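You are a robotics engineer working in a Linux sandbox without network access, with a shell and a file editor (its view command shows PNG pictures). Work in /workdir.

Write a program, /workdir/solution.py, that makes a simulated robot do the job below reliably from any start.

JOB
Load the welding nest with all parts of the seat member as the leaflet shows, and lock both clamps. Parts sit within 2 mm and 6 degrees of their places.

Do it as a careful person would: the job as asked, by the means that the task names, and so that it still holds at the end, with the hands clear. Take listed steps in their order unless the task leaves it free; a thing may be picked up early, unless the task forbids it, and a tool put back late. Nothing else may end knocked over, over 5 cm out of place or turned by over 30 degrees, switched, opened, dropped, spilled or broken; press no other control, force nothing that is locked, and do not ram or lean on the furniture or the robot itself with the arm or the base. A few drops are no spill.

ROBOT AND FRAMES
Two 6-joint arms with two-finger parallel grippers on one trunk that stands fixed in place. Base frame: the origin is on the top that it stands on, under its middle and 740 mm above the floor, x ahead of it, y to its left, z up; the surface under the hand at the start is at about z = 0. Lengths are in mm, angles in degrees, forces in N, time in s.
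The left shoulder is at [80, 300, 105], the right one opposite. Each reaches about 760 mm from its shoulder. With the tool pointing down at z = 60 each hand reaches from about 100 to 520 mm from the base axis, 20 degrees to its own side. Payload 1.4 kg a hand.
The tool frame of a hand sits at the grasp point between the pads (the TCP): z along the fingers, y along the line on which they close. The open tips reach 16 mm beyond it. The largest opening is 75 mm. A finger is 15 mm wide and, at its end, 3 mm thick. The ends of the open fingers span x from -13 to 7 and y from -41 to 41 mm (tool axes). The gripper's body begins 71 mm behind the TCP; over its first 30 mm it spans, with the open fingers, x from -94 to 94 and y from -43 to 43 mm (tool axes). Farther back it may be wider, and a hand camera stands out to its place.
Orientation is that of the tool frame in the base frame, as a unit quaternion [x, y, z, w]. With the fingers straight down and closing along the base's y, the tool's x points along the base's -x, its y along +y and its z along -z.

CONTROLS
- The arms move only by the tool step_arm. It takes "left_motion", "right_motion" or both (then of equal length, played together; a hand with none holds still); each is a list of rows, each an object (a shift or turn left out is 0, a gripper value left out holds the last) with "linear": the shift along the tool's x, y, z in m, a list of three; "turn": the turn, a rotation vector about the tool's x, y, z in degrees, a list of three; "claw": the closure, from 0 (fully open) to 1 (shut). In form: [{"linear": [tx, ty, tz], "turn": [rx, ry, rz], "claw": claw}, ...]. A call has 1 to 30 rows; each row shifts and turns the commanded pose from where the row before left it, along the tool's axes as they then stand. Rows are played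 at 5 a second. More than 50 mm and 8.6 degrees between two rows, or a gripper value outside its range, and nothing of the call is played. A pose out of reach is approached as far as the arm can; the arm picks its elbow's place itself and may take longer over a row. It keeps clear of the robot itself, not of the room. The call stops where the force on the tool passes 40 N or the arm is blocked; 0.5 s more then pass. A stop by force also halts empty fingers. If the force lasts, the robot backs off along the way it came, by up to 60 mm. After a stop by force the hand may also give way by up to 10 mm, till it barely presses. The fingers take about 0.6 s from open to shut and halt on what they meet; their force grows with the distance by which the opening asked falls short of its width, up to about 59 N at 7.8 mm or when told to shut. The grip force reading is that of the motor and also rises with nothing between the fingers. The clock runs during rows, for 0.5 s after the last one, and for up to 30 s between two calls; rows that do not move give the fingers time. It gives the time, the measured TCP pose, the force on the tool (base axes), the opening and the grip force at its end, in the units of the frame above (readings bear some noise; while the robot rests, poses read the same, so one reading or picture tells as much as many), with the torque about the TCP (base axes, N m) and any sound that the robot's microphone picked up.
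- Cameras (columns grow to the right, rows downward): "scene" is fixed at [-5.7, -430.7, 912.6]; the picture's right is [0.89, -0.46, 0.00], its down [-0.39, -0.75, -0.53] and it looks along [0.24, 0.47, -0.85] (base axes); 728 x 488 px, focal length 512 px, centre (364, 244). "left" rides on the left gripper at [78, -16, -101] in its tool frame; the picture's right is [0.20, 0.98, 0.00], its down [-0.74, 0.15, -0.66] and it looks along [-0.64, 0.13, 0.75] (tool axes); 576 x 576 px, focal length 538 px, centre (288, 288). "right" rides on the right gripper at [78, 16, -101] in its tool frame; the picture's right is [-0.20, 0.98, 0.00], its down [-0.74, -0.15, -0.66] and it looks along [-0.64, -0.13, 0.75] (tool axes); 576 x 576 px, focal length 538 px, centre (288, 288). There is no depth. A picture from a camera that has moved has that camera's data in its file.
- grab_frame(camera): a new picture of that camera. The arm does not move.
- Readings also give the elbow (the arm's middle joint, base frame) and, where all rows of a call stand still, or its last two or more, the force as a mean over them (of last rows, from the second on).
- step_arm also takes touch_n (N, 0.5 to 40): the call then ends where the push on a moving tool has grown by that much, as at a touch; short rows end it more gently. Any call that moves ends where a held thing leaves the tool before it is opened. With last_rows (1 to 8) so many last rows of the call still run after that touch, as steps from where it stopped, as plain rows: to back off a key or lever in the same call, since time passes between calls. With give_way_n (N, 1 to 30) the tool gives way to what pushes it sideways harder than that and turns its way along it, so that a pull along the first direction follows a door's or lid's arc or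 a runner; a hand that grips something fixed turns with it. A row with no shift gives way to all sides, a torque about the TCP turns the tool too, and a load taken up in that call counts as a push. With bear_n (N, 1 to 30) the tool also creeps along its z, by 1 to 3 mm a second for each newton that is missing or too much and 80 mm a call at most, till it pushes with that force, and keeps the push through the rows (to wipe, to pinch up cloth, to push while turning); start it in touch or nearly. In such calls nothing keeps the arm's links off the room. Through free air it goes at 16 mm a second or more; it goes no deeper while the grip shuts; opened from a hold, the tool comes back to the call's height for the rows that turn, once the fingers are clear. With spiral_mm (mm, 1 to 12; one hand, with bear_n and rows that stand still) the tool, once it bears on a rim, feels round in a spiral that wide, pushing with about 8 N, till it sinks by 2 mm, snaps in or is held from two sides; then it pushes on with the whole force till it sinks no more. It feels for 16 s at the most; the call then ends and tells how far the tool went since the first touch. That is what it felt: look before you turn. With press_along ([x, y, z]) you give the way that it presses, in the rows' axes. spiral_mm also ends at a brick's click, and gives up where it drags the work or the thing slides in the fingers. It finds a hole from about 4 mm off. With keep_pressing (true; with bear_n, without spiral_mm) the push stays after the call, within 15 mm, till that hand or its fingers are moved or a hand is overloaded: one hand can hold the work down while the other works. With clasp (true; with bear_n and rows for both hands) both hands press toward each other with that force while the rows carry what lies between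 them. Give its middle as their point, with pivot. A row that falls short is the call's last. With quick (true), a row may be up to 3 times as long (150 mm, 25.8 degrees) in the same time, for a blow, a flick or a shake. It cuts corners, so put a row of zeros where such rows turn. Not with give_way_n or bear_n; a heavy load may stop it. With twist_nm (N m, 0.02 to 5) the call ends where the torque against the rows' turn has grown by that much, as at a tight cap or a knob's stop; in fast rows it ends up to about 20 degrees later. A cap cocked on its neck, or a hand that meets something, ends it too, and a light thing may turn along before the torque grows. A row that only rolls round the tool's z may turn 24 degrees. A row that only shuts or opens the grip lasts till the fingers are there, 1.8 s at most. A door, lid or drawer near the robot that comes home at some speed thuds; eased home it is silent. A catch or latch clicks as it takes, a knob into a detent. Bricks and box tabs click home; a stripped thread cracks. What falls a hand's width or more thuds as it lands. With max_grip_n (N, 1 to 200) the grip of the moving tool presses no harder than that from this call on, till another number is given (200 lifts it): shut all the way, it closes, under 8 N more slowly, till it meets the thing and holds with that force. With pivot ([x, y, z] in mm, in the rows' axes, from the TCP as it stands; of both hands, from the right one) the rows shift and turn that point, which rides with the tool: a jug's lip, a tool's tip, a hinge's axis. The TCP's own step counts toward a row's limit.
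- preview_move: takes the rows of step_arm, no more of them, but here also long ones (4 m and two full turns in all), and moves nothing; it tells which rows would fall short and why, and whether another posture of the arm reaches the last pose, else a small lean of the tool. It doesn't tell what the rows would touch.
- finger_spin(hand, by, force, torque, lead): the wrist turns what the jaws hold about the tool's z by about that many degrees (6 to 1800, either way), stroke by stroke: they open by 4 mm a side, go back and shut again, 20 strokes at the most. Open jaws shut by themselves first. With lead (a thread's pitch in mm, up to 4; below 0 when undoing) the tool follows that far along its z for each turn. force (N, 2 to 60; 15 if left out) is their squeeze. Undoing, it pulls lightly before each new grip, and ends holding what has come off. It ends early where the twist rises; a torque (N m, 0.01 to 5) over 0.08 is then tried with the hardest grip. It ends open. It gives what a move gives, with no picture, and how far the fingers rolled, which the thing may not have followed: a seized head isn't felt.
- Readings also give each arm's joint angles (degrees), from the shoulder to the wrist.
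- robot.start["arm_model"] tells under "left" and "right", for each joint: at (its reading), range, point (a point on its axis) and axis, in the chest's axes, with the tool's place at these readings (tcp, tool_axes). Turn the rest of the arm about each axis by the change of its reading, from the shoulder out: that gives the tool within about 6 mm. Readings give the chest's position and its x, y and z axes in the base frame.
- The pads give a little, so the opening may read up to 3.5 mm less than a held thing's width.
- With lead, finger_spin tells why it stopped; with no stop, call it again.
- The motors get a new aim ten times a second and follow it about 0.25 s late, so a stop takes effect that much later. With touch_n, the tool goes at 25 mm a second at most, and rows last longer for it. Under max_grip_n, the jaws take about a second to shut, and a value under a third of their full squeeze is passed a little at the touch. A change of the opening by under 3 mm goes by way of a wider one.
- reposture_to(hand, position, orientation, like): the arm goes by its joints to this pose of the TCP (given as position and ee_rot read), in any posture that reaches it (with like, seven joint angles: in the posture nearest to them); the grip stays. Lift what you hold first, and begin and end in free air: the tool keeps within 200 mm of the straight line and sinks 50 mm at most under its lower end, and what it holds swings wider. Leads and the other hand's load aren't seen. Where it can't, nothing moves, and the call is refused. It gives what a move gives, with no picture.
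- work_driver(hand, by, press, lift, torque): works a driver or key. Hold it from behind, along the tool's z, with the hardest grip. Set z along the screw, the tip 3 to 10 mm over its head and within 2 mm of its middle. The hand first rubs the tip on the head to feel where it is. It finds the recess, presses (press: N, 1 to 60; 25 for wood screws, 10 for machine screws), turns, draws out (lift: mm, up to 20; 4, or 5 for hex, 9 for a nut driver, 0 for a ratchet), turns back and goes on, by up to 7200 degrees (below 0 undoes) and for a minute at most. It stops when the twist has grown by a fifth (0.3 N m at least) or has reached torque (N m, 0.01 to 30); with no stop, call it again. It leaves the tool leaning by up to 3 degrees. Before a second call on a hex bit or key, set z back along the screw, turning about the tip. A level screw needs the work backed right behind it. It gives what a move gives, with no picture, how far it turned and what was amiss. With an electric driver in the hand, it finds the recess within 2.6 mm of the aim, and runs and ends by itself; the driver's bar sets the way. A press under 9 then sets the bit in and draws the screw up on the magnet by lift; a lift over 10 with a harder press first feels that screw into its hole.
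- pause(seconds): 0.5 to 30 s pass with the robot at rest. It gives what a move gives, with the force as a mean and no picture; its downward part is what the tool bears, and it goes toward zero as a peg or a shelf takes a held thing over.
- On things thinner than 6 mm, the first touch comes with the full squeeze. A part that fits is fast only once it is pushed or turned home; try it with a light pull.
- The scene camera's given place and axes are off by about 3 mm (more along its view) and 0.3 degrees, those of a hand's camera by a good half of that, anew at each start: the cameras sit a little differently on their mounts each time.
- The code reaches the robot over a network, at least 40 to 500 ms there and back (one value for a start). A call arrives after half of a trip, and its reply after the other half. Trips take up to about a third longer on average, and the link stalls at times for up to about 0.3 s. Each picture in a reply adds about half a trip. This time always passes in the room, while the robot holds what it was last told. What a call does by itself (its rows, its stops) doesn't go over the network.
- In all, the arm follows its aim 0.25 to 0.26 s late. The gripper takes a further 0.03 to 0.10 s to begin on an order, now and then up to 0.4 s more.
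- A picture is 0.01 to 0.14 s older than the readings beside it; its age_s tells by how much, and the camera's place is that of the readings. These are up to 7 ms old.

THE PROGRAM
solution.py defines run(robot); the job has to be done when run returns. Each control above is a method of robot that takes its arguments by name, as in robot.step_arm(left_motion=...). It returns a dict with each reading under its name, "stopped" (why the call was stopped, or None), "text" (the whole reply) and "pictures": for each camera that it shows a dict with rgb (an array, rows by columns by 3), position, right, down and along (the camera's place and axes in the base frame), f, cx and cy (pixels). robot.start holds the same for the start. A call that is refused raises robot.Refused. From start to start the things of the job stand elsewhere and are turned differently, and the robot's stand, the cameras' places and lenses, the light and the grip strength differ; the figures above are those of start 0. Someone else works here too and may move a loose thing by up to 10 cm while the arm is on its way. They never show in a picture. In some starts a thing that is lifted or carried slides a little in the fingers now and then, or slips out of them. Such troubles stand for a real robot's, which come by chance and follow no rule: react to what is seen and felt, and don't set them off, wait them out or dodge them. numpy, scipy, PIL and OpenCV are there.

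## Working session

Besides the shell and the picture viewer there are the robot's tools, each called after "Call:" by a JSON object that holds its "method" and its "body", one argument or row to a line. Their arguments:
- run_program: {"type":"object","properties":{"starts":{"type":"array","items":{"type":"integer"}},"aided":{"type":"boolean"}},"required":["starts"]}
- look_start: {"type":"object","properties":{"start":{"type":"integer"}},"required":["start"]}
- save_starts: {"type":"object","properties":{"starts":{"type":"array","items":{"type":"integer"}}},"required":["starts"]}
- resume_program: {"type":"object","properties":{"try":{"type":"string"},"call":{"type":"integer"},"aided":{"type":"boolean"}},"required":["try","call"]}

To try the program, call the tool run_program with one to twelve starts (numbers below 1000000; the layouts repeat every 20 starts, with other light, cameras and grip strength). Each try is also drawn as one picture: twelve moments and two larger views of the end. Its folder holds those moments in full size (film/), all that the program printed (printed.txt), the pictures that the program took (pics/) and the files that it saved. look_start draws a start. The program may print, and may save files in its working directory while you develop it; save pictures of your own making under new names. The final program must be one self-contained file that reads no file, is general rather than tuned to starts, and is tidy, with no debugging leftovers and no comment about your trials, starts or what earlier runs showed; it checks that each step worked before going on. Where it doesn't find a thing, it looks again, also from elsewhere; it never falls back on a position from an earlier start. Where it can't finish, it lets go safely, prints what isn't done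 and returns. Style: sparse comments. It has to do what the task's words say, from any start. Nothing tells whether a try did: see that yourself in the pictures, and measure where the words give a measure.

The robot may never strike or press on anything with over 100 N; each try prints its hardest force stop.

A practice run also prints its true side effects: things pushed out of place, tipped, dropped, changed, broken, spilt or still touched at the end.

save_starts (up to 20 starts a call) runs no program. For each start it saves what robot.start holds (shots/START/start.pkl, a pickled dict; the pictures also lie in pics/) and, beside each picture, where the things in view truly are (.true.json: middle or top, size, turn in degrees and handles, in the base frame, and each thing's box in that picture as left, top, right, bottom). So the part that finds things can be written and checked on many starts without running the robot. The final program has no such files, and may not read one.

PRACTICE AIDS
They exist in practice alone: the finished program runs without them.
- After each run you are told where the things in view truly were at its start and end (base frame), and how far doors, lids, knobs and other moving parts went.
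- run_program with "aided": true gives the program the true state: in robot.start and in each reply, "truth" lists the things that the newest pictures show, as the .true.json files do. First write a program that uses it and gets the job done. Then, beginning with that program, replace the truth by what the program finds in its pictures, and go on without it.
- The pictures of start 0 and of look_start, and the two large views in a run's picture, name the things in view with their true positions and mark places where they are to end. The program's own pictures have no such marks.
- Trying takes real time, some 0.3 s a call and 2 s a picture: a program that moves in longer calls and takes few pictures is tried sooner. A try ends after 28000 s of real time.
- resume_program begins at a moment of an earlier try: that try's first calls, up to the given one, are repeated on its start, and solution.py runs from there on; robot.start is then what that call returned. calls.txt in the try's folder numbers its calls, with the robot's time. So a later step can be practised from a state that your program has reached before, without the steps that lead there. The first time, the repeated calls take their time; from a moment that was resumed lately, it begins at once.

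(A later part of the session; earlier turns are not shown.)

```bash
cd /workdir; cat src/a_geom.py src/b_models.py
```

```text
"""Load the seat member into the welding nest and lock both clamps.

Lengths are in mm and angles in degrees; poses are 4 x 4 matrices.
"""
import copy
import functools
import itertools
import math

import cv2
import numpy as np
from scipy import ndimage
from scipy.linalg import block_diag
from scipy.sparse.csgraph import dijkstra
from scipy.spatial import ConvexHull, cKDTree
from scipy.spatial.transform import Rotation

cv2.setNumThreads(1)


# ---------------------------------------------------------------- geometry

def rx(a):
    c, s = math.cos(math.radians(a)), math.sin(math.radians(a))
    return np.array([[1, 0, 0], [0, c, -s], [0, s, c]])


def ry(a):
    c, s = math.cos(math.radians(a)), math.sin(math.radians(a))
    return np.array([[c, 0, s], [0, 1, 0], [-s, 0, c]])


def rz(a):
    c, s = math.cos(math.radians(a)), math.sin(math.radians(a))
    return np.array([[c, -s, 0], [s, c, 0], [0, 0, 1]])


def rot(v):
    return Rotation.from_rotvec(np.radians(v)).as_matrix()


def rotvec(R):
    return np.degrees(Rotation.from_matrix(R).as_rotvec())


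def frame(R=None, p=(0, 0, 0)):
    T = np.eye(4)
    if R is not None:
        T[:3, :3] = R
    T[:3, 3] = p
    return T


def shift(x, y, z):
    return frame(p=(x, y, z))


def inv(T):
    return frame(T[:3, :3].T, -T[:3, :3].T @ T[:3, 3])


def apply(T, points):
    return np.asarray(points, float) @ T[:3, :3].T + T[:3, 3]


def nudge(T, d):
    return T @ frame(rot(d[3:]), d[:3])


def gap(A, B):
    """The shift and turn, in A's axes, that take A to B."""
    D = inv(A) @ B
    return np.r_[D[:3, 3], rotvec(D[:3, :3])]


def yaw_of(T):
    return math.degrees(math.atan2(T[1, 0], T[0, 0]))


def wrap(a, period=360):
    return (a + period / 2) % period - period / 2


def norm(v, axis=None):
    return np.linalg.norm(v, axis=axis)


def unit(v):
    return v / (np.linalg.norm(v, axis=-1, keepdims=True) + 1e-12)


def off_segment(points, a, b):
    t = np.clip((points - a) @ (b - a) / ((b - a) @ (b - a)), 0, 1)
    return norm(points - a - t[:, None] * (b - a), 1)


def box(x, y, z, bevel=0):
    corners = np.array(list(itertools.product(x, y, z)), float)
    inward = bevel * np.sign(corners.mean(0) - corners)
    return np.vstack([corners + inward * (1 - axis) for axis in np.eye(3)]) if bevel else corners


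def turned(profile, x=0, y=0, sides=16):
    a = np.arange(sides) * 2 * np.pi / sides
    return np.vstack([np.c_[x + r * np.cos(a), y + r * np.sin(a), np.full(sides, z)] for r, z in profile])


class Solid:
    """A convex piece with its face planes and edges (both ends, both faces' normals)."""

    def __init__(self, points, material):
        points = np.asarray(points, float)
        hull = ConvexHull(points)
        self.points, self.material = points[hull.vertices], material
        self.planes = hull.equations[np.unique(hull.equations.round(4), axis=0, return_index=True)[1]]
        self.edges = []
        for face, (corners, others) in enumerate(zip(hull.simplices, hull.neighbors)):
            for k, other in enumerate(others):
                n1, n2 = hull.equations[face, :3], hull.equations[other, :3]
                if other > face and n1 @ n2 < 0.9999:
                    self.edges.append((points[corners[k - 1]], points[corners[k - 2]], n1, n2))


class Body:
    """Convex solids, and round holes given as (centre, normal, radius). Long edges count less in a fit."""

    def __init__(self, solids, holes=(), crease=55, long_edge=500):
        self.solids, self.long_edge = solids, long_edge
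        shared = {}
        for solid in solids:
            for p, q, *normals in solid.edges:
                shared.setdefault(tuple(sorted([tuple(p.round(3)), tuple(q.round(3))])), []).extend(normals)
        edges = []
        for (p, q), normals in shared.items():
            outer = [n for n in normals if all(n @ m > -0.9999 for m in normals)]
            if len(outer) >= 2 and outer[0] @ outer[1] < 0.9999:
                edges.append(np.r_[p, q, outer[0], outer[1], outer[0] @ outer[1] < math.cos(math.radians(crease))])
        for centre, normal, radius in holes:
            side = unit(np.cross(normal, (1, 2, 3)))
            a = np.linspace(0, 2 * np.pi, 25)[:, None]
            ring = centre + radius * (np.cos(a) * side + np.sin(a) * np.cross(normal, side))
            edges += [np.r_[p, q, normal, normal, 1] for p, q in zip(ring, ring[1:])]
        self.edges = np.array(edges)
        self.points = np.vstack([s.points for s in solids])
        self.low, self.high = self.points.min(0), self.points.max(0)
        dots = np.vstack([np.linspace(e[:3], e[3:6], 2 + int(norm(e[3:6] - e[:3]) / 7)) for e in self.edges])
        self.cloud = dots[np.unique(np.rint(dots / 3), axis=0, return_index=True)[1]]

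    def distance(self, points):
        """A lower bound of each point's distance from the body; negative inside."""
        return np.min([(points @ s.planes[:, :3].T + s.planes[:, 3]).max(1) for s in self.solids], 0)

    def joined(self, other, T):
        both = copy.copy(self)
        e = other.edges
        moved = np.c_[apply(T, e[:, :3]), apply(T, e[:, 3:6]), e[:, 6:9] @ T[:3, :3].T, e[:, 9:12] @ T[:3, :3].T, e[:, 12]]
        both.solids = self.solids + [Solid(apply(T, s.points), s.material) for s in other.solids]
        both.edges = np.vstack([self.edges, moved])
        both.points = np.vstack([self.points, apply(T, other.points)])
        both.cloud = np.vstack([self.cloud, apply(T, other.cloud)])
        return both
# ---------------------------------------------------------------- models

TABLE, STEEL, BLUE, COPPER, IRON, YELLOW, RED, ORANGE, BLACK = range(9)
TINTS = np.array([(-0.032, -0.012), (-0.004, -0.003), (-0.09, 0.16), (0.17, -0.19), (-0.006, -0.015),
                  (0.07, -0.28), (0.38, -0.17), (0.27, -0.34), (0, 0)])
SHEET = np.isin(np.arange(9), (STEEL, YELLOW))
OPPONENT = np.array([(0.33, 1.2, -0.6), (0.34, -1.2, -0.6), (0.33, 0, 1.2)], np.float32)

MOUNTS = {'left': frame(rot((-34.36, -27.96, 74.71)), (77.5, -16.2, -101.3)),
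          'right': frame(rot((-29.48, -36.25, 96.85)), (77.5, 16.2, -102.3))}
# Sections of a finger: z, front, back, inner face, outer face.
FINGER = ((14.6, 5.7, -6.3, 0, 2.9), (-14.3, 7.5, -31, 0.7, 6.5), (-52, 8.9, -57, 2.8, 20.8), (-71, 14, -60, 2.8, 24))


@functools.lru_cache(None)
def make_fingers(width):
    rings = [[(f, i, z), (b, i, z), (b, i + 1, z), (f, o, z)] for z, f, b, i, o in FINGER]
    return Body([Solid((np.array(a + b) + (0, width / 2, 0)) * (1, side, 1), BLACK)
                 for side in (1, -1) for a, b in zip(rings, rings[1:])])


def make_nest():
    solids = [Solid(box((-69.1, 109.3), (-135, 135), (0.6, 12), 1.8), BLUE)]
    for s in (-1, 1):
        solids += [Solid(box((-45.4, 45.4), (45.1 * s, 62.8 * s), (10, 29.7), 1.7), COPPER),
                   Solid(box((-45.4, 45.4), (91.1 * s, 108.9 * s), (10, 29.7), 1.7), IRON),
                   Solid(box((58, 95.5), (34.4 * s, 73.6 * s), (10, 69.8), 1.5), IRON)]
        solids += [Solid(turned([(7.3, 12), (7.3, 13.4)], x, 123.8 * s), IRON) for x in (-58.7, 98.5)]
        solids += [Solid([(x, 54 * s + k * y, z) for y in (6.8, 10.3)
                          for x, z in ((58.5, 69), (94, 69), (63, 102), (82, 102))], IRON) for k in (-1, 1)]
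    for y in PINS:
        solids += [Solid(turned([(5, 20), (5, 76), (1.6, PIN_TOP)], 0, y), IRON),
                   Solid(turned([(9.1, 12), (9.1, 28.2)], 0, y), IRON)]
    return Body(solids)


def make_lever(colour):
    return Body([Solid(box((-81.5, 6), (-5.6, 5.6), (-5.5, 4.5), 1), IRON),
                 Solid(turned([(6.9, -23), (6.9, -16)], -72), BLACK),
                 Solid(turned([(3, -16), (3.5, 14)], -72, sides=8), IRON),
                 Solid(box((-5.7, 5.7), (-4.5, 4.5), (0, 43)), IRON),
                 Solid(turned([(9, 40.6), (9, 81.4), (6.7, 86.2), (2.7, 88.5)]), colour)])


def pressed(length, half, level, walls, holes):
    """A sheet with its web at that level, bent down or up into walls given as (y, z, inner y, inner z)."""
    s = -1 if level else 1
    bend = [(half - 3, level, half - 3.1, level + 1.7 * s), (half - 0.9, level + 0.9 * s, half - 3, level + 1.72 * s),
            (half, level + 3 * s, half - 2.3, level + 3 * s)]
    rings = [[(x, side * y, z) for x in (-length / 2, length / 2) for y, z in (section[:2], section[2:])]
             for side in (-1, 1) for section in (bend + walls)[::side]]
    return Body([Solid(a + b, STEEL) for a, b in zip(rings, rings[1:])],
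                [((x, 0, level or 1.7), UP, 5.5) for x in holes], 80, 10)


def make_bracket():
    a = np.radians([0, 30, 60, 90])
    tab = [(17.8, 0.2), *zip(11 + 6.8 * np.cos(a), 23 + 6.8 * np.sin(a))]
    return Body([Solid(box((-39.6, 46), (-17.8, 17.8), (0.3, 1.8)), STEEL),
                 Solid([(x, s * y, z) for x in (45.9, 47.9) for s in (-1, 1) for y, z in tab], STEEL)],
                [((-26, 0, 1.8), UP, 5.5), ((26, 0, 1.8), UP, 5.5),
                 ((47.9, 0, 18.3), (1, 0, 0), 5), ((45.9, 0, 18.3), (-1, 0, 0), 5)], 40, 30)


class Kind:
    """A sort of part. It looks the same after a turn by period. The fingers shut to width round the
    point hold, with their tips at the height tips; the pins enter its holes at the height entry."""

    def __init__(self, name, body, mass, period, holes, entry, width, hold, tips, seats):
        self.name, self.body, self.mass, self.period, self.width = name, body, mass, period, width
        self.holes = np.array([(x, 0, entry) for x in holes], float)
        self.hold, self.tips = hold, tips
        self.seats = [frame(rz(yaw), (0, y, z)) for y, z, yaw in seats]
        self.rise = PIN_TOP - entry - seats[0][1]
        self.turns = [frame(rz(a)) for a in range(0, 360, period)]
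        self.hull = Body([Solid(box(*zip(body.low, body.high)), STEEL)])


UP = (0, 0, 1)
PINS, PIN_TOP = (-80, -28, 28, 80), 88.3
NEST = make_nest()
CHANNEL = Kind('narrow channel', pressed(220, 22.2, 0, [(22.2, 17.8, 19.9, 17.8)], PINS),
               0.26, 180, PINS, 0, 44, (0, 0, 11), 3.5, [(0, 30, 90)])
TUBE = Kind('crush tube', Body([Solid(turned([(9, 0), (9, 31.8)], sides=24), STEEL)], [((0, 0, 31.8), UP, 5.5)]),
            0.04, 15, (0,), 0, 18, (0, 0, 23), 14, [(-80, 32, 0), (80, 32, 0)])
STIFFENER = Kind('short stiffener', pressed(88, 17.1, 31.7, [(17.1, 0, 14.8, 0)], (-28, 28)),
                 0.13, 180, (-28, 28), 30, 34, (0, 0, 24), 17, [(0, 32, 90)])
PRESSING = Kind('flanged pressing', pressed(220, 25.1, 35.8, [(25.1, 2.1, 22.8, 0.4), (42.8, 2.1, 42.8, 0.4)], PINS),
                0.5, 180, PINS, 34, 50, (0, 0, 24), 12, [(0, 30, 90)])
BRACKET = Kind('seat bracket', make_bracket(),
               0.06, 360, (-26, 26), 0, 36, (47, 0, 14), 4, [(-54, 66, -90), (54, 66, 90)])
NUT = Kind('yellow weld nut', Body([Solid(turned([(10.9, 0.3), (10.9, 9.6)], sides=6), YELLOW)], [((0, 0, 9.6), UP, 5.3)]),
           0.02, 60, (0,), 0, 19, (0, 0, 6), 2, [(y, 68, 0) for y in (-80, 80, -28, 28)])
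KINDS = (CHANNEL, TUBE, STIFFENER, PRESSING, BRACKET, NUT)

TRUNK = [((0, 0, -10), (0, 0, 20), 54), ((0, 0, 50), (-125, 0, 460), 26), ((-125, 0, 460), (-130, 0, 640), 32),
         ((-130, 0, 640), (-70, 0, 630), 78)]


@functools.lru_cache(None)
def make_hand(width, sign):
    """Fingers, their carriages, rail, motor, and the camera on its boom."""
    pieces = [box((-92, 14), (s * (width / 2 + 3), s * (width / 2 + 30)), (-71, -59)) for s in (-1, 1)]
    pieces += [box((-94, 2), (-44, 44), (-82, -70)), turned([(43, -200), (43, -80)], -47, sides=8),
               np.vstack([box((68, 100), (-33 * sign, 0), (-125, -93)), box((-10, 0), (-14, 14), (-137, -110))])]
    return Body(make_fingers(width).solids + [Solid(piece, BLACK) for piece in pieces])


def capsule_cloud(a, b, radius):
    ball = unit(np.array([p for p in itertools.product((-1, 0, 1), repeat=3) if any(p)], float))
    return (np.linspace(a, b, 2 + int(norm(np.subtract(b, a)) / 35))[:, None] + radius * ball).reshape(-1, 3)
```

```bash
cd /workdir; cat src/c_vision.py src/e_filter.py
```

```text
# ---------------------------------------------------------------- fitting models to pictures

def chroma(rgb):
    rgb = np.asarray(rgb, np.float32)
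    r, g, b = rgb[..., 0], rgb[..., 1], rgb[..., 2]
    return np.stack([r - g, b - (r + g) / 2], -1) / (r + g + b + 20)[..., None]


class View:
    """A picture with its camera; blind marks the pixels where something is in the way."""

    def __init__(self, picture, pose=None):
        self.rgb = np.asarray(picture['rgb'], np.float32)
        self.height, self.width = self.rgb.shape[:2]
        self.f, self.centre = picture['f'], np.array([picture['cx'], picture['cy']]) - 0.5
        axes = Rotation.from_matrix(np.c_[picture['right'], picture['down'], picture['along']])
        self.pose = frame(axes.as_matrix(), picture['position']) if pose is None else pose
        self.blind = np.zeros((self.height, self.width), bool)
        self.cache = {}

    def project(self, points):
        local = (points - self.pose[:3, 3]) @ self.pose[:3, :3]
        return self.f * local[..., :2] / np.maximum(local[..., 2:], 1) + self.centre

    def rays(self, pixels):
        flat = (np.asarray(pixels, float) - self.centre) / self.f
        return flat @ self.pose[:3, :2].T + self.pose[:3, 2]

    def on_plane(self, pixels, z):
        rays = self.rays(pixels)
        return self.pose[:3, 3] + rays * (z - self.pose[2, 3]) / np.minimum(rays[..., 2:], -1e-3)

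    def shows(self, pixels, border=4):
        u, v = np.rint(pixels).astype(int).T
        inside = (u >= border) & (v >= border) & (u < self.width - border) & (v < self.height - border)
        return inside & ~self.blind[v.clip(0, self.height - 1), u.clip(0, self.width - 1)]

    def cover(self, points, grow=0):
        """Mark what lies behind the hull of these points as unseen."""
        points = points[(points - self.pose[:3, 3]) @ self.pose[:3, 2] > 10]
        if len(points) > 2:
            hull = cv2.convexHull(np.rint(self.project(points)).astype(np.int32))
            cv2.fillConvexPoly(self.blind.view(np.uint8), hull, 1)
            cv2.polylines(self.blind.view(np.uint8), [hull], True, 1, 2 * grow + 1)

    def cast(self, pixels, bodies):
        """Depth and material of the first thing on each pixel's ray."""
        depth, material = np.full(len(pixels), 1e5), np.full(len(pixels), TABLE)
        rays = self.rays(pixels)
        u, v = pixels.T

        def covered(points):
            outline = self.project(points)
            (u0, v0), (u1, v1) = outline.min(0), outline.max(0)
            return np.flatnonzero((u >= u0) & (u <= u1) & (v >= v0) & (v <= v1))

        for body, T in bodies:
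            if not len(covered(apply(T, body.points))):
                continue
            eye, local = apply(inv(T), self.pose[:3, 3]), rays @ T[:3, :3]
            for solid in body.solids:
                near = covered(apply(T, solid.points))
                if not len(near):
                    continue
                slope = local[near] @ solid.planes[:, :3].T + 1e-12
                t = -(solid.planes[:, :3] @ eye + solid.planes[:, 3]) / slope
                enter, leave = np.where(slope < 0, t, 0).max(1), np.where(slope > 0, t, 1e6).min(1)
                hit = (enter < leave) & (enter < depth[near]) & (leave > 0)
                depth[near[hit]], material[near[hit]] = enter[hit], solid.material
        return depth, material

    def slopes(self, blur):
        """Steps of brightness and of the two chroma channels along columns and rows."""
        if blur not in self.cache:
            soft = cv2.GaussianBlur(self.rgb, (0, 0), blur)
            layers = np.dstack([np.log(soft.sum(2) + 40), chroma(soft)])
            gain = 2.5 * math.hypot(blur, 1.0) / 8
            both = [cv2.Sobel(layers, cv2.CV_32F, k, 1 - k, scale=gain) for k in (1, 0)]
            self.cache[blur] = np.dstack(both) * ~self.blind[..., None]
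        return self.cache[blur]


class Outline:
    """Points on the edges of a body that a view should show, with the colour step across each."""

    def __init__(self, view, body, T, others=(), spacing=5.0):
        self.view = view
        eye = apply(inv(T), view.pose[:3, 3])
        e = body.edges
        front = [((eye - e[:, :3]) * e[:, k:k + 3]).sum(1) > 0 for k in (6, 9)]
        e = e[(front[0] != front[1]) | (front[0] & (e[:, 12] > 0))]
        a, along = e[:, :3], e[:, 3:6] - e[:, :3]
        sight = a + along / 2 - eye
        length = np.minimum(view.f * norm(np.cross(along, sight), 1) / (sight ** 2).sum(1), 900)
        length *= np.minimum(1, body.long_edge / norm(along, 1)) ** 0.7
        ends = np.cumsum(length)
        marks = np.arange(spacing / 2, ends[-1], spacing)
        which = np.searchsorted(ends, marks)
        points = a[which] + along[which] * (1 - (ends[which] - marks) / length[which])[:, None]
        ahead = points + 0.1 * unit(along[which])
        pixels = view.project(apply(T, points))
        depth = (apply(T, points) - view.pose[:3, 3]) @ view.pose[:3, 2]
        keep = view.cast(pixels, [(body, T)])[0] > depth - 0.7
        self.possible = max(1, keep.sum())
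        keep &= view.shows(pixels) & (depth > 30)
        keep[keep] = view.cast(pixels[keep], others)[0] > depth[keep] - 3
        points, ahead, pixels, depth = points[keep], ahead[keep], pixels[keep], depth[keep]
        normals = unit(view.project(apply(T, ahead)) - pixels)[:, ::-1] * (1, -1)
        beside = np.vstack([pixels + 1.5 * normals, pixels - 1.5 * normals])
        beyond, materials = (x.reshape(2, -1) for x in view.cast(beside, [(body, T), *others]))
        keep = (beyond.min(0) > depth - 25) & ((materials[0] != materials[1]) | SHEET[materials[0]])
        self.points, self.ahead, self.normals = points[keep], ahead[keep], normals[keep]
        self.materials = materials[:, keep]
        self.step = TINTS[self.materials[0]] - TINTS[self.materials[1]]
        size = norm(self.step, 1)
        self.probe = (self.step / np.maximum(size, 0.03)[:, None] ** 2).astype(np.float32)
        self.coloured = np.interp(size, [0, 0.02, 0.06, 0.1], [0, 0.35, 0.35, 0.9]).astype(np.float32)

    def __len__(self):
        return len(self.points)

    def evidence(self, slopes, normals, pick=slice(None)):
        """How much the slopes (..., points, 6) look like each point's edge, from -1 to 1."""
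        across = slopes[..., :3] * normals[:, :1] + slopes[..., 3:] * normals[:, 1:]
        along = slopes[..., 0] * normals[:, 1] - slopes[..., 3] * normals[:, 0]
        bright = np.maximum(np.abs(across[..., 0]) - np.abs(along), 0) ** 2
        tint = np.clip(1.6 * (across[..., 1] * self.probe[pick, 0] + across[..., 2] * self.probe[pick, 1]), -1, 1)
        return (1 - self.coloured[pick]) * bright / (bright + 0.005) + self.coloured[pick] * tint

    def scores(self, T, moves, blur, most=160):
        view = self.view
        pick = np.linspace(0, len(self) - 1, min(most, len(self))).astype(int)
        M = inv(view.pose) @ T
        turns = (M[:3, :3] @ rot(moves[:, 3:])).astype(np.float32)
        local = turns @ self.points[pick].T.astype(np.float32) + apply(M, moves[:, :3]).astype(np.float32)[..., None]
        scale = np.float32(view.f) / np.maximum(local[:, 2], 1)
        u = (local[:, 0] * scale + np.float32(view.centre[0] + 0.5)).astype(int).clip(0, view.width - 1)
        v = (local[:, 1] * scale + np.float32(view.centre[1] + 0.5)).astype(int).clip(0, view.height - 1)
        slopes = view.slopes(blur).reshape(-1, 6).take(v * view.width + u, 0)
        return self.evidence(slopes, self.normals[pick].astype(np.float32), pick).mean(1)

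    def match(self, T, reach):
        """Edges near each point: their offsets and weights, and how a nudge of T moves the point."""
        view = self.view
        pixels = view.project(apply(T, self.points))
        normals = unit(view.project(apply(T, self.ahead)) - pixels)[:, ::-1] * (1, -1)
        steps = np.arange(-reach, reach + 0.1, 0.5)
        grid = (pixels + steps[:, None, None] * normals).astype(np.float32)
        worth = self.evidence(cv2.remap(view.slopes(1.0), grid, None, cv2.INTER_LINEAR), normals)
        if 'soft' not in view.cache:
            view.cache['soft'] = cv2.GaussianBlur(view.rgb, (0, 0), 0.7) @ OPPONENT
        side = (1.5 * normals[:, ::-1] * (1, -1)).astype(np.float32)
        profile = sum(cv2.remap(view.cache['soft'], grid + k * side, None, cv2.INTER_CUBIC,
                                borderMode=cv2.BORDER_REPLICATE) for k in (-1, 0, 1))
        change = ndimage.gaussian_filter1d(profile, 1.0, 0, order=1, mode='nearest') ** 2
        strength = np.sqrt(change[..., 0] * (1 - self.coloured) ** 2 + change[..., 1:].sum(2))
        before, here, after = strength[:-2], strength[1:-1], strength[2:]
        peak = (here > before) & (here >= after)
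        offsets = steps[1:-1, None] + 0.25 * peak * (after - before) / np.maximum(2 * here - before - after, 1e-6)
        weights = peak * np.maximum(worth[1:-1], 0) ** 2 * np.sqrt(here / (strength.max(0) + 1e-6))
        moved = [view.project(apply(nudge(T, d), self.points)) for d in 0.01 * np.eye(6)]
        return offsets, weights, 100 * ((np.array(moved) - pixels) * normals).sum(2).T


class Fit:
    def __init__(self, pose, score=0.0, share=0.0, count=0, information=np.zeros((6, 6))):
        self.pose, self.score, self.share, self.count, self.information = pose, score, share, count, information


def nearest_edges(offsets, weights, expected, spread):
    odds = weights * np.exp(-0.5 * ((offsets - expected) / spread) ** 2)
    total = odds.sum(0) + 1e-9
    return (odds * offsets).sum(0) / total, total / (total + 0.08)


def polish(view, body, T, centre, stiffness, others=(), spacing=4.0):
    """Pull a nearly right pose onto the edges, against a spring that ties it to centre."""
    for spreads in ((2.5, 2.0, 1.5, 1.2), (1.2, 0.9, 0.7, 0.7, 0.7)):
        outline = Outline(view, body, T, others, spacing)
        if len(outline) < 8:
            return Fit(T)
        offsets, weights, J = outline.match(T, 3 * math.ceil(spreads[0]))
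        d, away = np.zeros(6), gap(centre, T)
        for spread in spreads:
            target, trust = nearest_edges(offsets, weights, J @ d, spread)
            weighted = J.T * trust / (0.7 ** 2 * max(1, trust.sum() / 60))
            information = weighted @ J
            d = np.linalg.solve(information + stiffness, weighted @ target - stiffness @ away)
        T = nudge(T, d)
    score = outline.scores(T, np.zeros((1, 6)), 1.0, 2000)[0]
    return Fit(T, math.sqrt(max(score, 0) * trust.mean()), len(outline) / outline.possible, len(outline), information)


def locate(view, body, T, spread, others=(), spacing=4.0, tries=1500, keep=3):
    """Find a body near pose T; spread is the covariance of T, or six standard deviations."""
    spread = np.asarray(spread, float)
    covariance = (np.diag(spread ** 2) if spread.ndim == 1 else spread) + 1e-6 * np.eye(6)
    root, stiffness = np.linalg.cholesky(covariance), np.linalg.inv(covariance)
    outline = Outline(view, body, T, others, spacing)
    if len(outline) < 8:
        return Fit(T)
    pixels = view.project(apply(T, outline.points))
    flow = np.array([(view.project(apply(nudge(T, 0.01 * d), outline.points)) - pixels).ravel() for d in root.T]) * 100
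    gains, ways = np.linalg.eigh(flow @ flow.T / len(outline))
    random = np.random.default_rng(0)
    draws = random.normal(size=(tries, 6)) * random.uniform(0.3, 1.6, (tries, 1))
    size = norm(pixels.std(0))
    for blur in [b for b in (5.0, 2.5) if b < min(math.sqrt(gains[-1]), size / 4)] + [1.0]:
        jitter = ways * np.minimum(0.6, 1.2 * blur / np.sqrt(np.abs(gains) + 1e-9))
        for _ in range(2):
            value = outline.scores(T, draws @ root.T, blur) - 0.002 * (draws ** 2).sum(1)
            best = distinct(draws[np.argsort(-value)[:200]], ways * np.sqrt(np.abs(gains)), 1.5 * blur, 12)
            draws = np.vstack([best, np.repeat(best, 30, 0) + random.normal(size=(30 * len(best), 6)) @ jitter.T])
    starts = distinct(best, ways * np.sqrt(np.abs(gains)), 3.0, keep)
    fits = [polish(view, body, nudge(T, root @ s), T, stiffness, others, spacing) for s in starts]
    return max(fits, key=lambda f: f.score - 0.002 * gap(T, f.pose) @ stiffness @ gap(T, f.pose))


def distinct(draws, metric, apart, most):
    places, free, kept = draws @ metric, np.ones(len(draws), bool), []
    while free.any() and len(kept) < most:
        kept.append(free.argmax())
        free &= norm(places - places[kept[-1]], 1) > apart
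    return draws[kept]
# ---------------------------------------------------------------- what is where

class Estimate:
    """One Kalman filter over the errors of arms and cameras and the poses of things."""

    def __init__(self):
        self.mean, self.covariance = np.zeros(0), np.zeros((0, 0))

    def add(self, spread):
        index = len(self.mean) + np.arange(len(spread))
        self.mean = np.r_[self.mean, np.zeros(len(spread))]
        self.covariance = block_diag(self.covariance, np.diag(np.square(spread)))
        return index

    def fade(self, index, spread, keep=0.0):
        self.mean[index] *= keep
        self.covariance[index] *= keep
        self.covariance[:, index] *= keep
        self.covariance[index, index] += (1 - keep ** 2) * np.square(spread)

    def observe(self, view, camera, thing, others, least, **search):
        """Look for a thing where it should be; a fit that scores at least so much updates the filter."""
        seen = inv(camera.pose()) @ thing.pose()
        H = np.zeros((6, len(self.mean)))
        for k in set(camera.states()) ^ set(thing.states()):
            self.mean[k] += 0.01
            H[:, k] = 100 * gap(seen, inv(camera.pose()) @ thing.pose())
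            self.mean[k] -= 0.01
        size, sight = norm(thing.body.high - thing.body.low), inv(seen)[:3, 3]
        blur = 0.15 + norm(sight) / 1500
        noise = blur ** 2 * block_diag(np.eye(3) + np.outer(sight, sight) * (2 / size) ** 2, np.eye(3) * (120 / size) ** 2)
        prior = H @ self.covariance @ H.T + noise
        view.pose = camera.pose()
        fit = locate(view, thing.body, thing.pose(), prior, [(o.body, o.pose()) for o in others], **search)
        if fit.score >= least:
            gain = self.covariance @ H.T @ np.linalg.inv(prior)
            posterior = np.linalg.inv(np.linalg.inv(prior) + fit.information)
            self.mean += gain @ gap(thing.pose(), fit.pose)
            self.covariance -= gain @ (prior - posterior) @ gain.T
            self.covariance = (self.covariance + self.covariance.T) / 2
            view.pose = camera.pose()
        return fit


class Thing:
    """Something whose pose, on the table or on its parent, the filter follows."""

    def __init__(self, estimate, body, pose, spread, parent=None):
        self.estimate, self.body, self.index = estimate, body, estimate.add(spread)
        self.base, self.parent = pose, parent

    def put(self, pose, spread, parent=None):
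        self.base, self.parent = pose, parent
        self.estimate.fade(self.index, spread)

    def states(self):
        return [*self.index, *(self.parent.states() if self.parent else ())]

    def local(self):
        return nudge(self.base, self.estimate.mean[self.index])

    def pose(self):
        return self.parent.pose() @ self.local() if self.parent else self.local()

    def cloud(self):
        return apply(self.pose(), self.body.cloud)
```

```bash
cd /workdir; cat src/f_arm.py src/g_room.py
```

```text
# ---------------------------------------------------------------- arms

DOWN = np.diag([-1.0, 1, -1])
LINKS = np.array([(20, 0, 0), (0, 0, 264), (245, 0, 60), (74, 0, 0), (0, 0, 0), (166.3, 0, -44)])
FRICTION = np.array([0.4, 1.2, 1.25, 1.25, 1.1, 1.0])
BACKLASH = np.array([0.16, 0.04, 0.02, 0.1, 0.1, 0.03])
DRIFT = np.array([0.12, 0.12, 0.15, 0.2, 0.2, 0.2])
FLEX = np.array([0, 0.1, 0.4, 0.3, 0.3, 0])
SOFTNESS = np.array([0.7, 0.7, 0.7, 3.0, 3.0, 3.0])
PARKED = (-10, -11, 79, 0, 0)


class Trouble(Exception):
    """A step did not work."""


def chain(q):
    """The tool's pose and the joints' points and axes, from the arm's first joint."""
    R, p, points, axes = np.eye(3), np.zeros(3), [], []
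    for angle, axis, link in zip(q, (2, 1, 1, 1, 2, 0), LINKS):
        points.append(p)
        axes.append(R[:, axis])
        R = R @ (rx, ry, rz)[axis](angle)
        p = p + R @ link
    return frame(R @ ry(90), p), np.array(points), np.array(axes)


def unchain(T):
    """The joint angles for a tool pose, or None."""
    x, y, z = apply(T, (-44, 0, -166.3))
    swing = math.atan2(y, x)
    M = rz(-math.degrees(swing)) @ T[:3, :3] @ ry(-90)
    pitch = math.atan2(-M[2, 0], M[0, 0])
    r, z = math.hypot(x, y) - 20 - 74 * math.cos(pitch), z + 74 * math.sin(pitch)
    upper, fore, span = 264, math.hypot(245, 60), math.hypot(r, z)
    if not 40 < span < upper + fore - 3:
        return None
    shoulder = math.atan2(r, z) - math.acos((upper ** 2 + span ** 2 - fore ** 2) / (2 * upper * span))
    elbow = math.asin((upper ** 2 + fore ** 2 - span ** 2) / (2 * upper * fore)) + math.atan2(60, 245)
    return np.degrees([swing, shoulder, elbow, pitch - shoulder - elbow,
                       math.asin(np.clip(M[1, 0], -1, 1)), math.atan2(-M[1, 2], M[1, 1])])


def torques(q, masses):
    """What masses at the elbow, wrist and tool put on each joint, in N m."""
    T, points, axes = chain(q)
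    total = np.zeros(6)
    for mass, place, joints in zip(masses, (points[2], points[4], T[:3, 3]), (2, 4, 6)):
        lever = place - points[:joints]
        total[:joints] += 0.00981 * mass * (lever[:, 0] * axes[:joints, 1] - lever[:, 1] * axes[:joints, 0])
    return total


class Arm:
    """An arm steered by its joints: q is where they read, aim is where they are told to be."""

    def __init__(self, robot, side, estimate):
        self.robot, self.side, self.estimate = robot, side, estimate
        self.sign = 1 if side == 'left' else -1
        self.limits = np.array([(-147, 147), (-87, 117), (-87, 84), (-87.4, 87.4), (-87, 87), (-117, 117)]).T
        self.offsets, self.drift = estimate.add([1.3] * 6), estimate.add(DRIFT)
        self.flex, self.foot = estimate.add(0.6 * FLEX), estimate.add([3, 2, 2])
        self.tip = estimate.add([0.7, 0.7, 1.2, 0.3, 0.3, 0.3])
        estimate.mean[self.flex], estimate.mean[self.tip[3]] = FLEX, -0.7 * self.sign
        self.base = np.rint(robot.start[side + '_position'] - chain(self.angles(robot.start))[0][:3, 3])
        self.read(robot.start)
        self.aim, self.slack = self.q.copy(), np.zeros(6)
        self.leads = np.array([-FRICTION, FRICTION])
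        self.held, self.load = None, 0.0

    def angles(self, reply):
        a, s = reply[self.side + '_joint angles'], self.sign
        return np.array([-s * a[0], a[1], a[3] - 90, a[4], s * (a[5] - 90), -s * a[6]])

    def read(self, reply):
        q = self.angles(reply)
        T, points, axes = chain(q)
        J = np.radians(np.cross(axes, T[:3, 3] - points))
        self.q = q + J @ np.linalg.solve(J.T @ J + 4 * np.eye(3), reply[self.side + '_position'] - self.base - T[:3, 3])
        self.width, self.force = reply[self.side + '_width'], np.array(reply[self.side + '_wrist_force'])

    def states(self):
        return [*self.offsets, *self.drift, *self.flex, *self.foot, *self.tip]

    def pose(self, q=None):
        """Where the tool truly is at these readings, as far as the pictures have told."""
        q, x = self.q if q is None else q, self.estimate.mean
        strain = torques(q, (1.15, 1.25, 0.35 + self.load)) - (0, 4.5, 3.7, 0, 0, 0)
        q = q + x[self.offsets] + x[self.drift] + x[self.flex] * strain - self.slack
        return shift(*self.base + x[self.foot]) @ nudge(chain(q)[0], x[self.tip])

    def links(self, q=None):
        """The arm as capsules: both ends and a radius."""
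        points = self.base + chain(self.q if q is None else q)[1]
        return [(points[1], points[2], 45), (points[2], points[3], 52), (points[3], points[4], 48)]

    def column(self):
        return self.base * (1, 1, 0), self.base, 50

    def leeway(self, q):
        return -1 if q is None else min((q - self.limits[0]).min(), (self.limits[1] - q).min())

    def joints(self, T, leeway=1.0, rounds=2):
        """The readings at which the tool is at T, or None."""
        q = unchain(shift(*-self.base) @ T)
        for _ in range(rounds):
            if q is not None and self.leeway(q) > -12:
                q = unchain(chain(q)[0] @ inv(self.pose(q)) @ T)
        return q if self.leeway(q) >= leeway else None

    def joints_near(self, T, rounds=2):
        """As joints, but the tool leans outward as far as it must."""
        x, y, _ = T[:3, 3] - self.base
        for lean in range(0, 45, 4):
            q = self.joints(frame(rot(lean * unit(np.array([y, -x, 0]))) @ T[:3, :3], T[:3, 3]), 2.0, rounds)
            if q is not None:
                return q
        return None

    def play(self, rows, **options):
        for k in range(0, len(rows), 30):
            reply = self.robot.step_arm(**{self.side + '_motion': rows[k:k + 30]}, **options)
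            self.read(reply)
            if reply['stopped']:
                self.aim = self.q.copy()
                raise Trouble(reply['stopped'])
        return reply

    def follow(self, path, pace=35, free=True, **options):
        """Go through these joint angles, leading each joint by what its friction holds back."""
        if any(q is None for q in path):
            raise Trouble('out of reach')
        rows, q, aim, slack = [], self.q, self.aim, self.slack
        lead = aim - q + SOFTNESS * torques(q, (0, 0, self.load))
        for goal in path:
            way = goal - q
            span = gap(chain(q)[0], chain(goal)[0])
            count = math.ceil(max(norm(span[:3]), 5 * norm(span[3:]), 5 * np.abs(way).max(), 1) / pace)
            for q in np.linspace(q, goal, count + 1)[1:]:
                lead = np.clip(lead + FRICTION / 0.2 * way / count, *self.leads)
                before, aim = aim, np.clip(q + lead - SOFTNESS * torques(q, (0, 0, self.load)), *self.limits)
                rows += make_rows(chain(before)[0], chain(aim)[0])
            slack = np.clip(slack + way, -BACKLASH, BACKLASH)
        start = self.q
        try:
            reply = self.play(rows, **options)
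        finally:
            self.estimate.fade(self.drift, DRIFT, 0.97 * math.exp(-norm(self.q - start) / 60))
        self.aim = aim
        self.slack = np.where(np.abs(way) > 1, slack, np.clip(self.slack + self.q - start, -BACKLASH, BACKLASH))
        if free:
            sliding = (lead == self.leads) & (np.abs(way) > 0.1)
            self.leads += 0.5 * sliding * np.clip(q - self.q, -0.8, 0.8)
            self.leads = np.clip(self.leads, [-FRICTION - 1.3, FRICTION - 1.3], [-FRICTION + 1.3, FRICTION + 1.3])
        return reply

    def move(self, T, pace=20, free=True, **options):
        """Go straight to T."""
        start = self.pose()
        way = gap(start, T)
        steps = np.linspace(0, 1, 2 + int(norm(way[:3]) / 20))[1:-1]
        path = [self.joints_near(nudge(start, s * way)) for s in steps]
        goal = self.joints(T, 0.5)
        return self.follow(path + [self.joints_near(T) if goal is None else goal], pace, free, **options)

    def miss(self, T, points):
        error = apply(self.pose(), points) - apply(T, points)
        return norm(error * (1, 1, 0.6), 1).max()

    def settle(self, T, tolerance, points=((0, 0, 10),), tries=7):
        """Correct until these points of the tool lie where they would at T."""
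        for _ in range(tries):
            if self.miss(T, points) < tolerance:
                break
            self.move(T, 10)
        return self.miss(T, points)

    def open_to(self, width):
        self.play([{'claw': float(np.clip(1 - width / 75, 0, 1))}, {}])


def make_rows(A, B):
    way = gap(A, B)
    count = math.ceil(max(norm(way[:3]) / 48, norm(way[3:]) / 8.4, 1e-9))
    return [{'linear': (rot(-way[3:] * k / count) @ way[:3] / count / 1000).tolist(), 'turn': (way[3:] / count).tolist()}
            for k in range(count)]
# ---------------------------------------------------------------- keeping clear

class Room:
    """The points that one arm has to keep clear of."""

    POSTURES = ((-10, -11, 79), (-16, 14, 78), (-33, 30, 84), (-38, 0, 84), (14, -32, 80), (8, -12, 82))

    def __init__(self, arm, clouds):
        self.arm, self.cloud = arm, np.vstack(clouds)
        self.tall = self.cloud[self.cloud[:, 2] > 95]
        self.cloud = np.vstack([self.cloud, capsule_cloud(*arm.column())])

    def clearance(self, q, hand):
        """How far the hand is from things, and how far above the table."""
        T, links = self.arm.pose(q), self.arm.links(q)
        corners = apply(T, hand.points)
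        near = self.cloud[((self.cloud > corners.min(0) - 60) & (self.cloud < corners.max(0) + 60)).all(1)]
        gaps = [hand.distance(apply(inv(T), near)), off_segment(corners, *links[0][:2]) - 35]
        gaps += [off_segment(self.tall, a, b) - radius for a, b, radius in links]
        return np.concatenate(gaps).min(initial=60), corners[:, 2].min()

    def effort(self, exact, rough, hand):
        """How awkward it is to work at the exact poses, coming from the rough one."""
        if any(self.arm.joints(T, -4, 0) is None for T in exact):
            return math.inf
        qs, gaps = [], []
        for T in [*exact, nudge(exact[-1], gap(exact[-1], rough) / 2), rough]:
            qs.append(self.arm.joints(T, 2.5, 1) if len(qs) < len(exact) else self.arm.joints_near(T, 1))
            if qs[-1] is None or np.abs(qs[-1] - qs[0]).max() > 70:
                return math.inf
            room, height = self.clearance(qs[-1], hand)
            if room < -3 or height < 0.5:
                return math.inf
            gaps.append(room)
        stretch = max(0, -50 - min(q[2] for q in qs))
        tightness = np.interp(min(gaps), (-3, 0, 3, 8, 15, 30), (150, 70, 25, 9, 3, 0))
        return 30 / min(map(self.arm.leeway, qs[:len(exact)])) + tightness + stretch / 8

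    def passable(self, a, b, hand, ends):
        length = np.abs(b - a) @ (9, 9, 9, 6, 5, 3)
        s = 0
        while s < length:
            q = a + (b - a) * s / length
            need = min(22, *(gap_there - 2 + 0.8 * np.abs(q - end).max() for end, gap_there in ends))
            spare = min(self.clearance(q, hand)) - need
            if spare < 0:
                return False
            s += 20 + 1.5 * spare
        return True

    def route(self, goal, hand):
        start = self.arm.q
        ends = [(q, min(self.clearance(q, hand))) for q in (start, goal)]
        nodes = [start, goal]
        for q, lift in itertools.product((start, goal), (40, 90)):
            T = self.arm.pose(q)
            nodes += [self.arm.joints_near(X, 1) for X in (shift(0, 0, lift) @ T, T @ shift(0, 0, -lift))]
        swings, rolls = (start[0], (start[0] + goal[0]) / 2, goal[0]), (start[5], goal[5])
        nodes += [np.r_[swing, posture, 0, roll] for swing in swings for posture in self.POSTURES for roll in rolls]
        nodes = np.array([q for q in nodes if q is not None])
        lengths = norm((nodes[:, None] - nodes) * (1.5, 1.5, 1.5, 1, 1, 0.5), 2) + 8
        checked = set()
        while True:
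            before = dijkstra(lengths, indices=0, return_predecessors=True)[1]
            if before[1] < 0:
                raise Trouble('no free way')
            path = [1]
            while path[0]:
                path.insert(0, before[path[0]])
            for a, b in sorted(set(zip(path, path[1:])) - checked):
                if not self.passable(nodes[a], nodes[b], hand, ends):
                    lengths[a, b] = lengths[b, a] = 0
                    break
                checked.add((a, b))
            else:
                return list(nodes[path[1:]])
```

```bash
cd /workdir; cat src/h_cell.py
```

```text
# ---------------------------------------------------------------- the bench

IN_HAND = np.array([2.5, 0.5, 2.5, 0.7, 3.5, 1.0])
PLAY = np.array([1.0, 1.0, 1.5, 0.7, 0.7, 1.5])


def on_table(place, turn):
    return np.array([place, place, 0.2, 0.1, 0.1, turn])


class Part(Thing):
    def __init__(self, estimate, kind):
        super().__init__(estimate, kind.body, None, np.zeros(6))
        self.kind, self.seat = kind, None

    def put(self, pose, spread, parent=None):
        super().put(pose, spread * (1, 1, 1, 1, 1, self.kind is not TUBE), parent)

    def loose(self):
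        return self.base is not None and self.parent is None


class Clamp(Thing):
    OPEN, SHUT = 98, -3

    def __init__(self, nest, name, y, colour):
        self.name, self.y, self.angle = name, y, self.OPEN
        super().__init__(nest.estimate, make_lever(colour), self.at(self.angle), np.zeros(6), nest)

    def at(self, angle):
        return frame(ry(angle), (72, self.y, 93))


class Bench:
    """The arms, the cameras and what is known of the things."""

    def __init__(self, robot):
        self.robot, self.estimate = robot, Estimate()
        self.arms = [Arm(robot, side, self.estimate) for side in ('left', 'right')]
        self.cameras = {arm.side: Thing(self.estimate, None, MOUNTS[arm.side], np.zeros(6), arm) for arm in self.arms}
        self.cameras['scene'] = Thing(self.estimate, None, View(robot.start['pictures']['scene']).pose,
                                      [3, 3, 6, 0.3, 0.3, 0.3])
        self.nest = Thing(self.estimate, NEST, None, np.zeros(6))
        self.clamps = [Clamp(self.nest, 'red clamp', 54, RED), Clamp(self.nest, 'orange clamp', -54, ORANGE)]
        self.parts = [Part(self.estimate, kind) for kind in KINDS for _ in kind.seats]
        self.clutter = np.zeros((0, 3))
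        self.dress_nest()

    def dress_nest(self, without=None):
        """Model the nest with its levers and the parts that sit in it."""
        self.nest.body = NEST
        for clamp in self.clamps:
            if clamp is not without:
                self.nest.body = self.nest.body.joined(clamp.body, clamp.at(clamp.angle))
        for part in self.parts:
            if part.seat is not None and part is not without:
                self.nest.body = self.nest.body.joined(part.body, part.seat)

    def things(self, *without):
        apart = [part for part in self.parts if part.seat is None]
        return [thing for thing in [self.nest, *apart] if thing.base is not None and thing not in without]

    def room(self, arm, *without):
        other = self.other(arm)
        q = other.q if other.held else self.parking(other)
        clouds = [thing.cloud() for thing in self.things(arm.held, *without)]
        clouds += [capsule_cloud(*capsule) for capsule in [*TRUNK, other.column(), *other.links(q)]]
        return Room(arm, [*clouds, self.clutter, apply(other.pose(q), make_hand(75, other.sign).cloud[::5])])

    def other(self, arm):
        return self.arms[arm is self.arms[0]]

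    def parking(self, arm, swing=100):
        return np.r_[arm.sign * swing, PARKED]

    def park(self, arm, swing=100):
        if np.abs(arm.q - self.parking(arm, swing)).max() > 5:
            self.travel(arm, self.parking(arm, swing))

    def travel(self, arm, goal):
        if goal is None:
            raise Trouble('out of reach')
        hand = make_hand(round(arm.width), arm.sign)
        if arm.held:
            hand = hand.joined(arm.held.kind.hull, arm.held.local())
        arm.follow(self.room(arm).route(goal, hand), 28 if arm.held else 40)

    def look(self, name):
        camera = self.cameras[name]
        view = View(self.robot.grab_frame(camera=name)['pictures'][name], camera.pose())
        view.camera = camera
        for capsule in TRUNK:
            view.cover(capsule_cloud(*capsule))
        for arm in self.arms:
            own = arm.side == name
            hand = make_fingers(round(arm.width)) if own else make_hand(75, arm.sign)
            for solid in hand.solids:
                view.cover(apply(arm.pose(), solid.points), 5)
            if own:
                view.blind[500:] = True
            for capsule in [arm.column()] + ([] if own else arm.links()):
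                view.cover(capsule_cloud(*capsule))
        return view

    def observe(self, view, thing, least=0.5, **search):
        return self.estimate.observe(view, view.camera, thing, self.things(thing), least, **search)

    def find_fingers(self, arm):
        """Measure how the hand's camera sits on its mount."""
        view = View(self.robot.grab_frame(camera=arm.side)['pictures'][arm.side], MOUNTS[arm.side])
        view.blind[400:] = True
        fit = locate(view, make_fingers(round(arm.width)), np.eye(4), [1.5, 1.5, 1.5, 0.1, 0.1, 0.1])
        self.cameras[arm.side].base = inv(fit.pose) @ MOUNTS[arm.side]
        return fit
```

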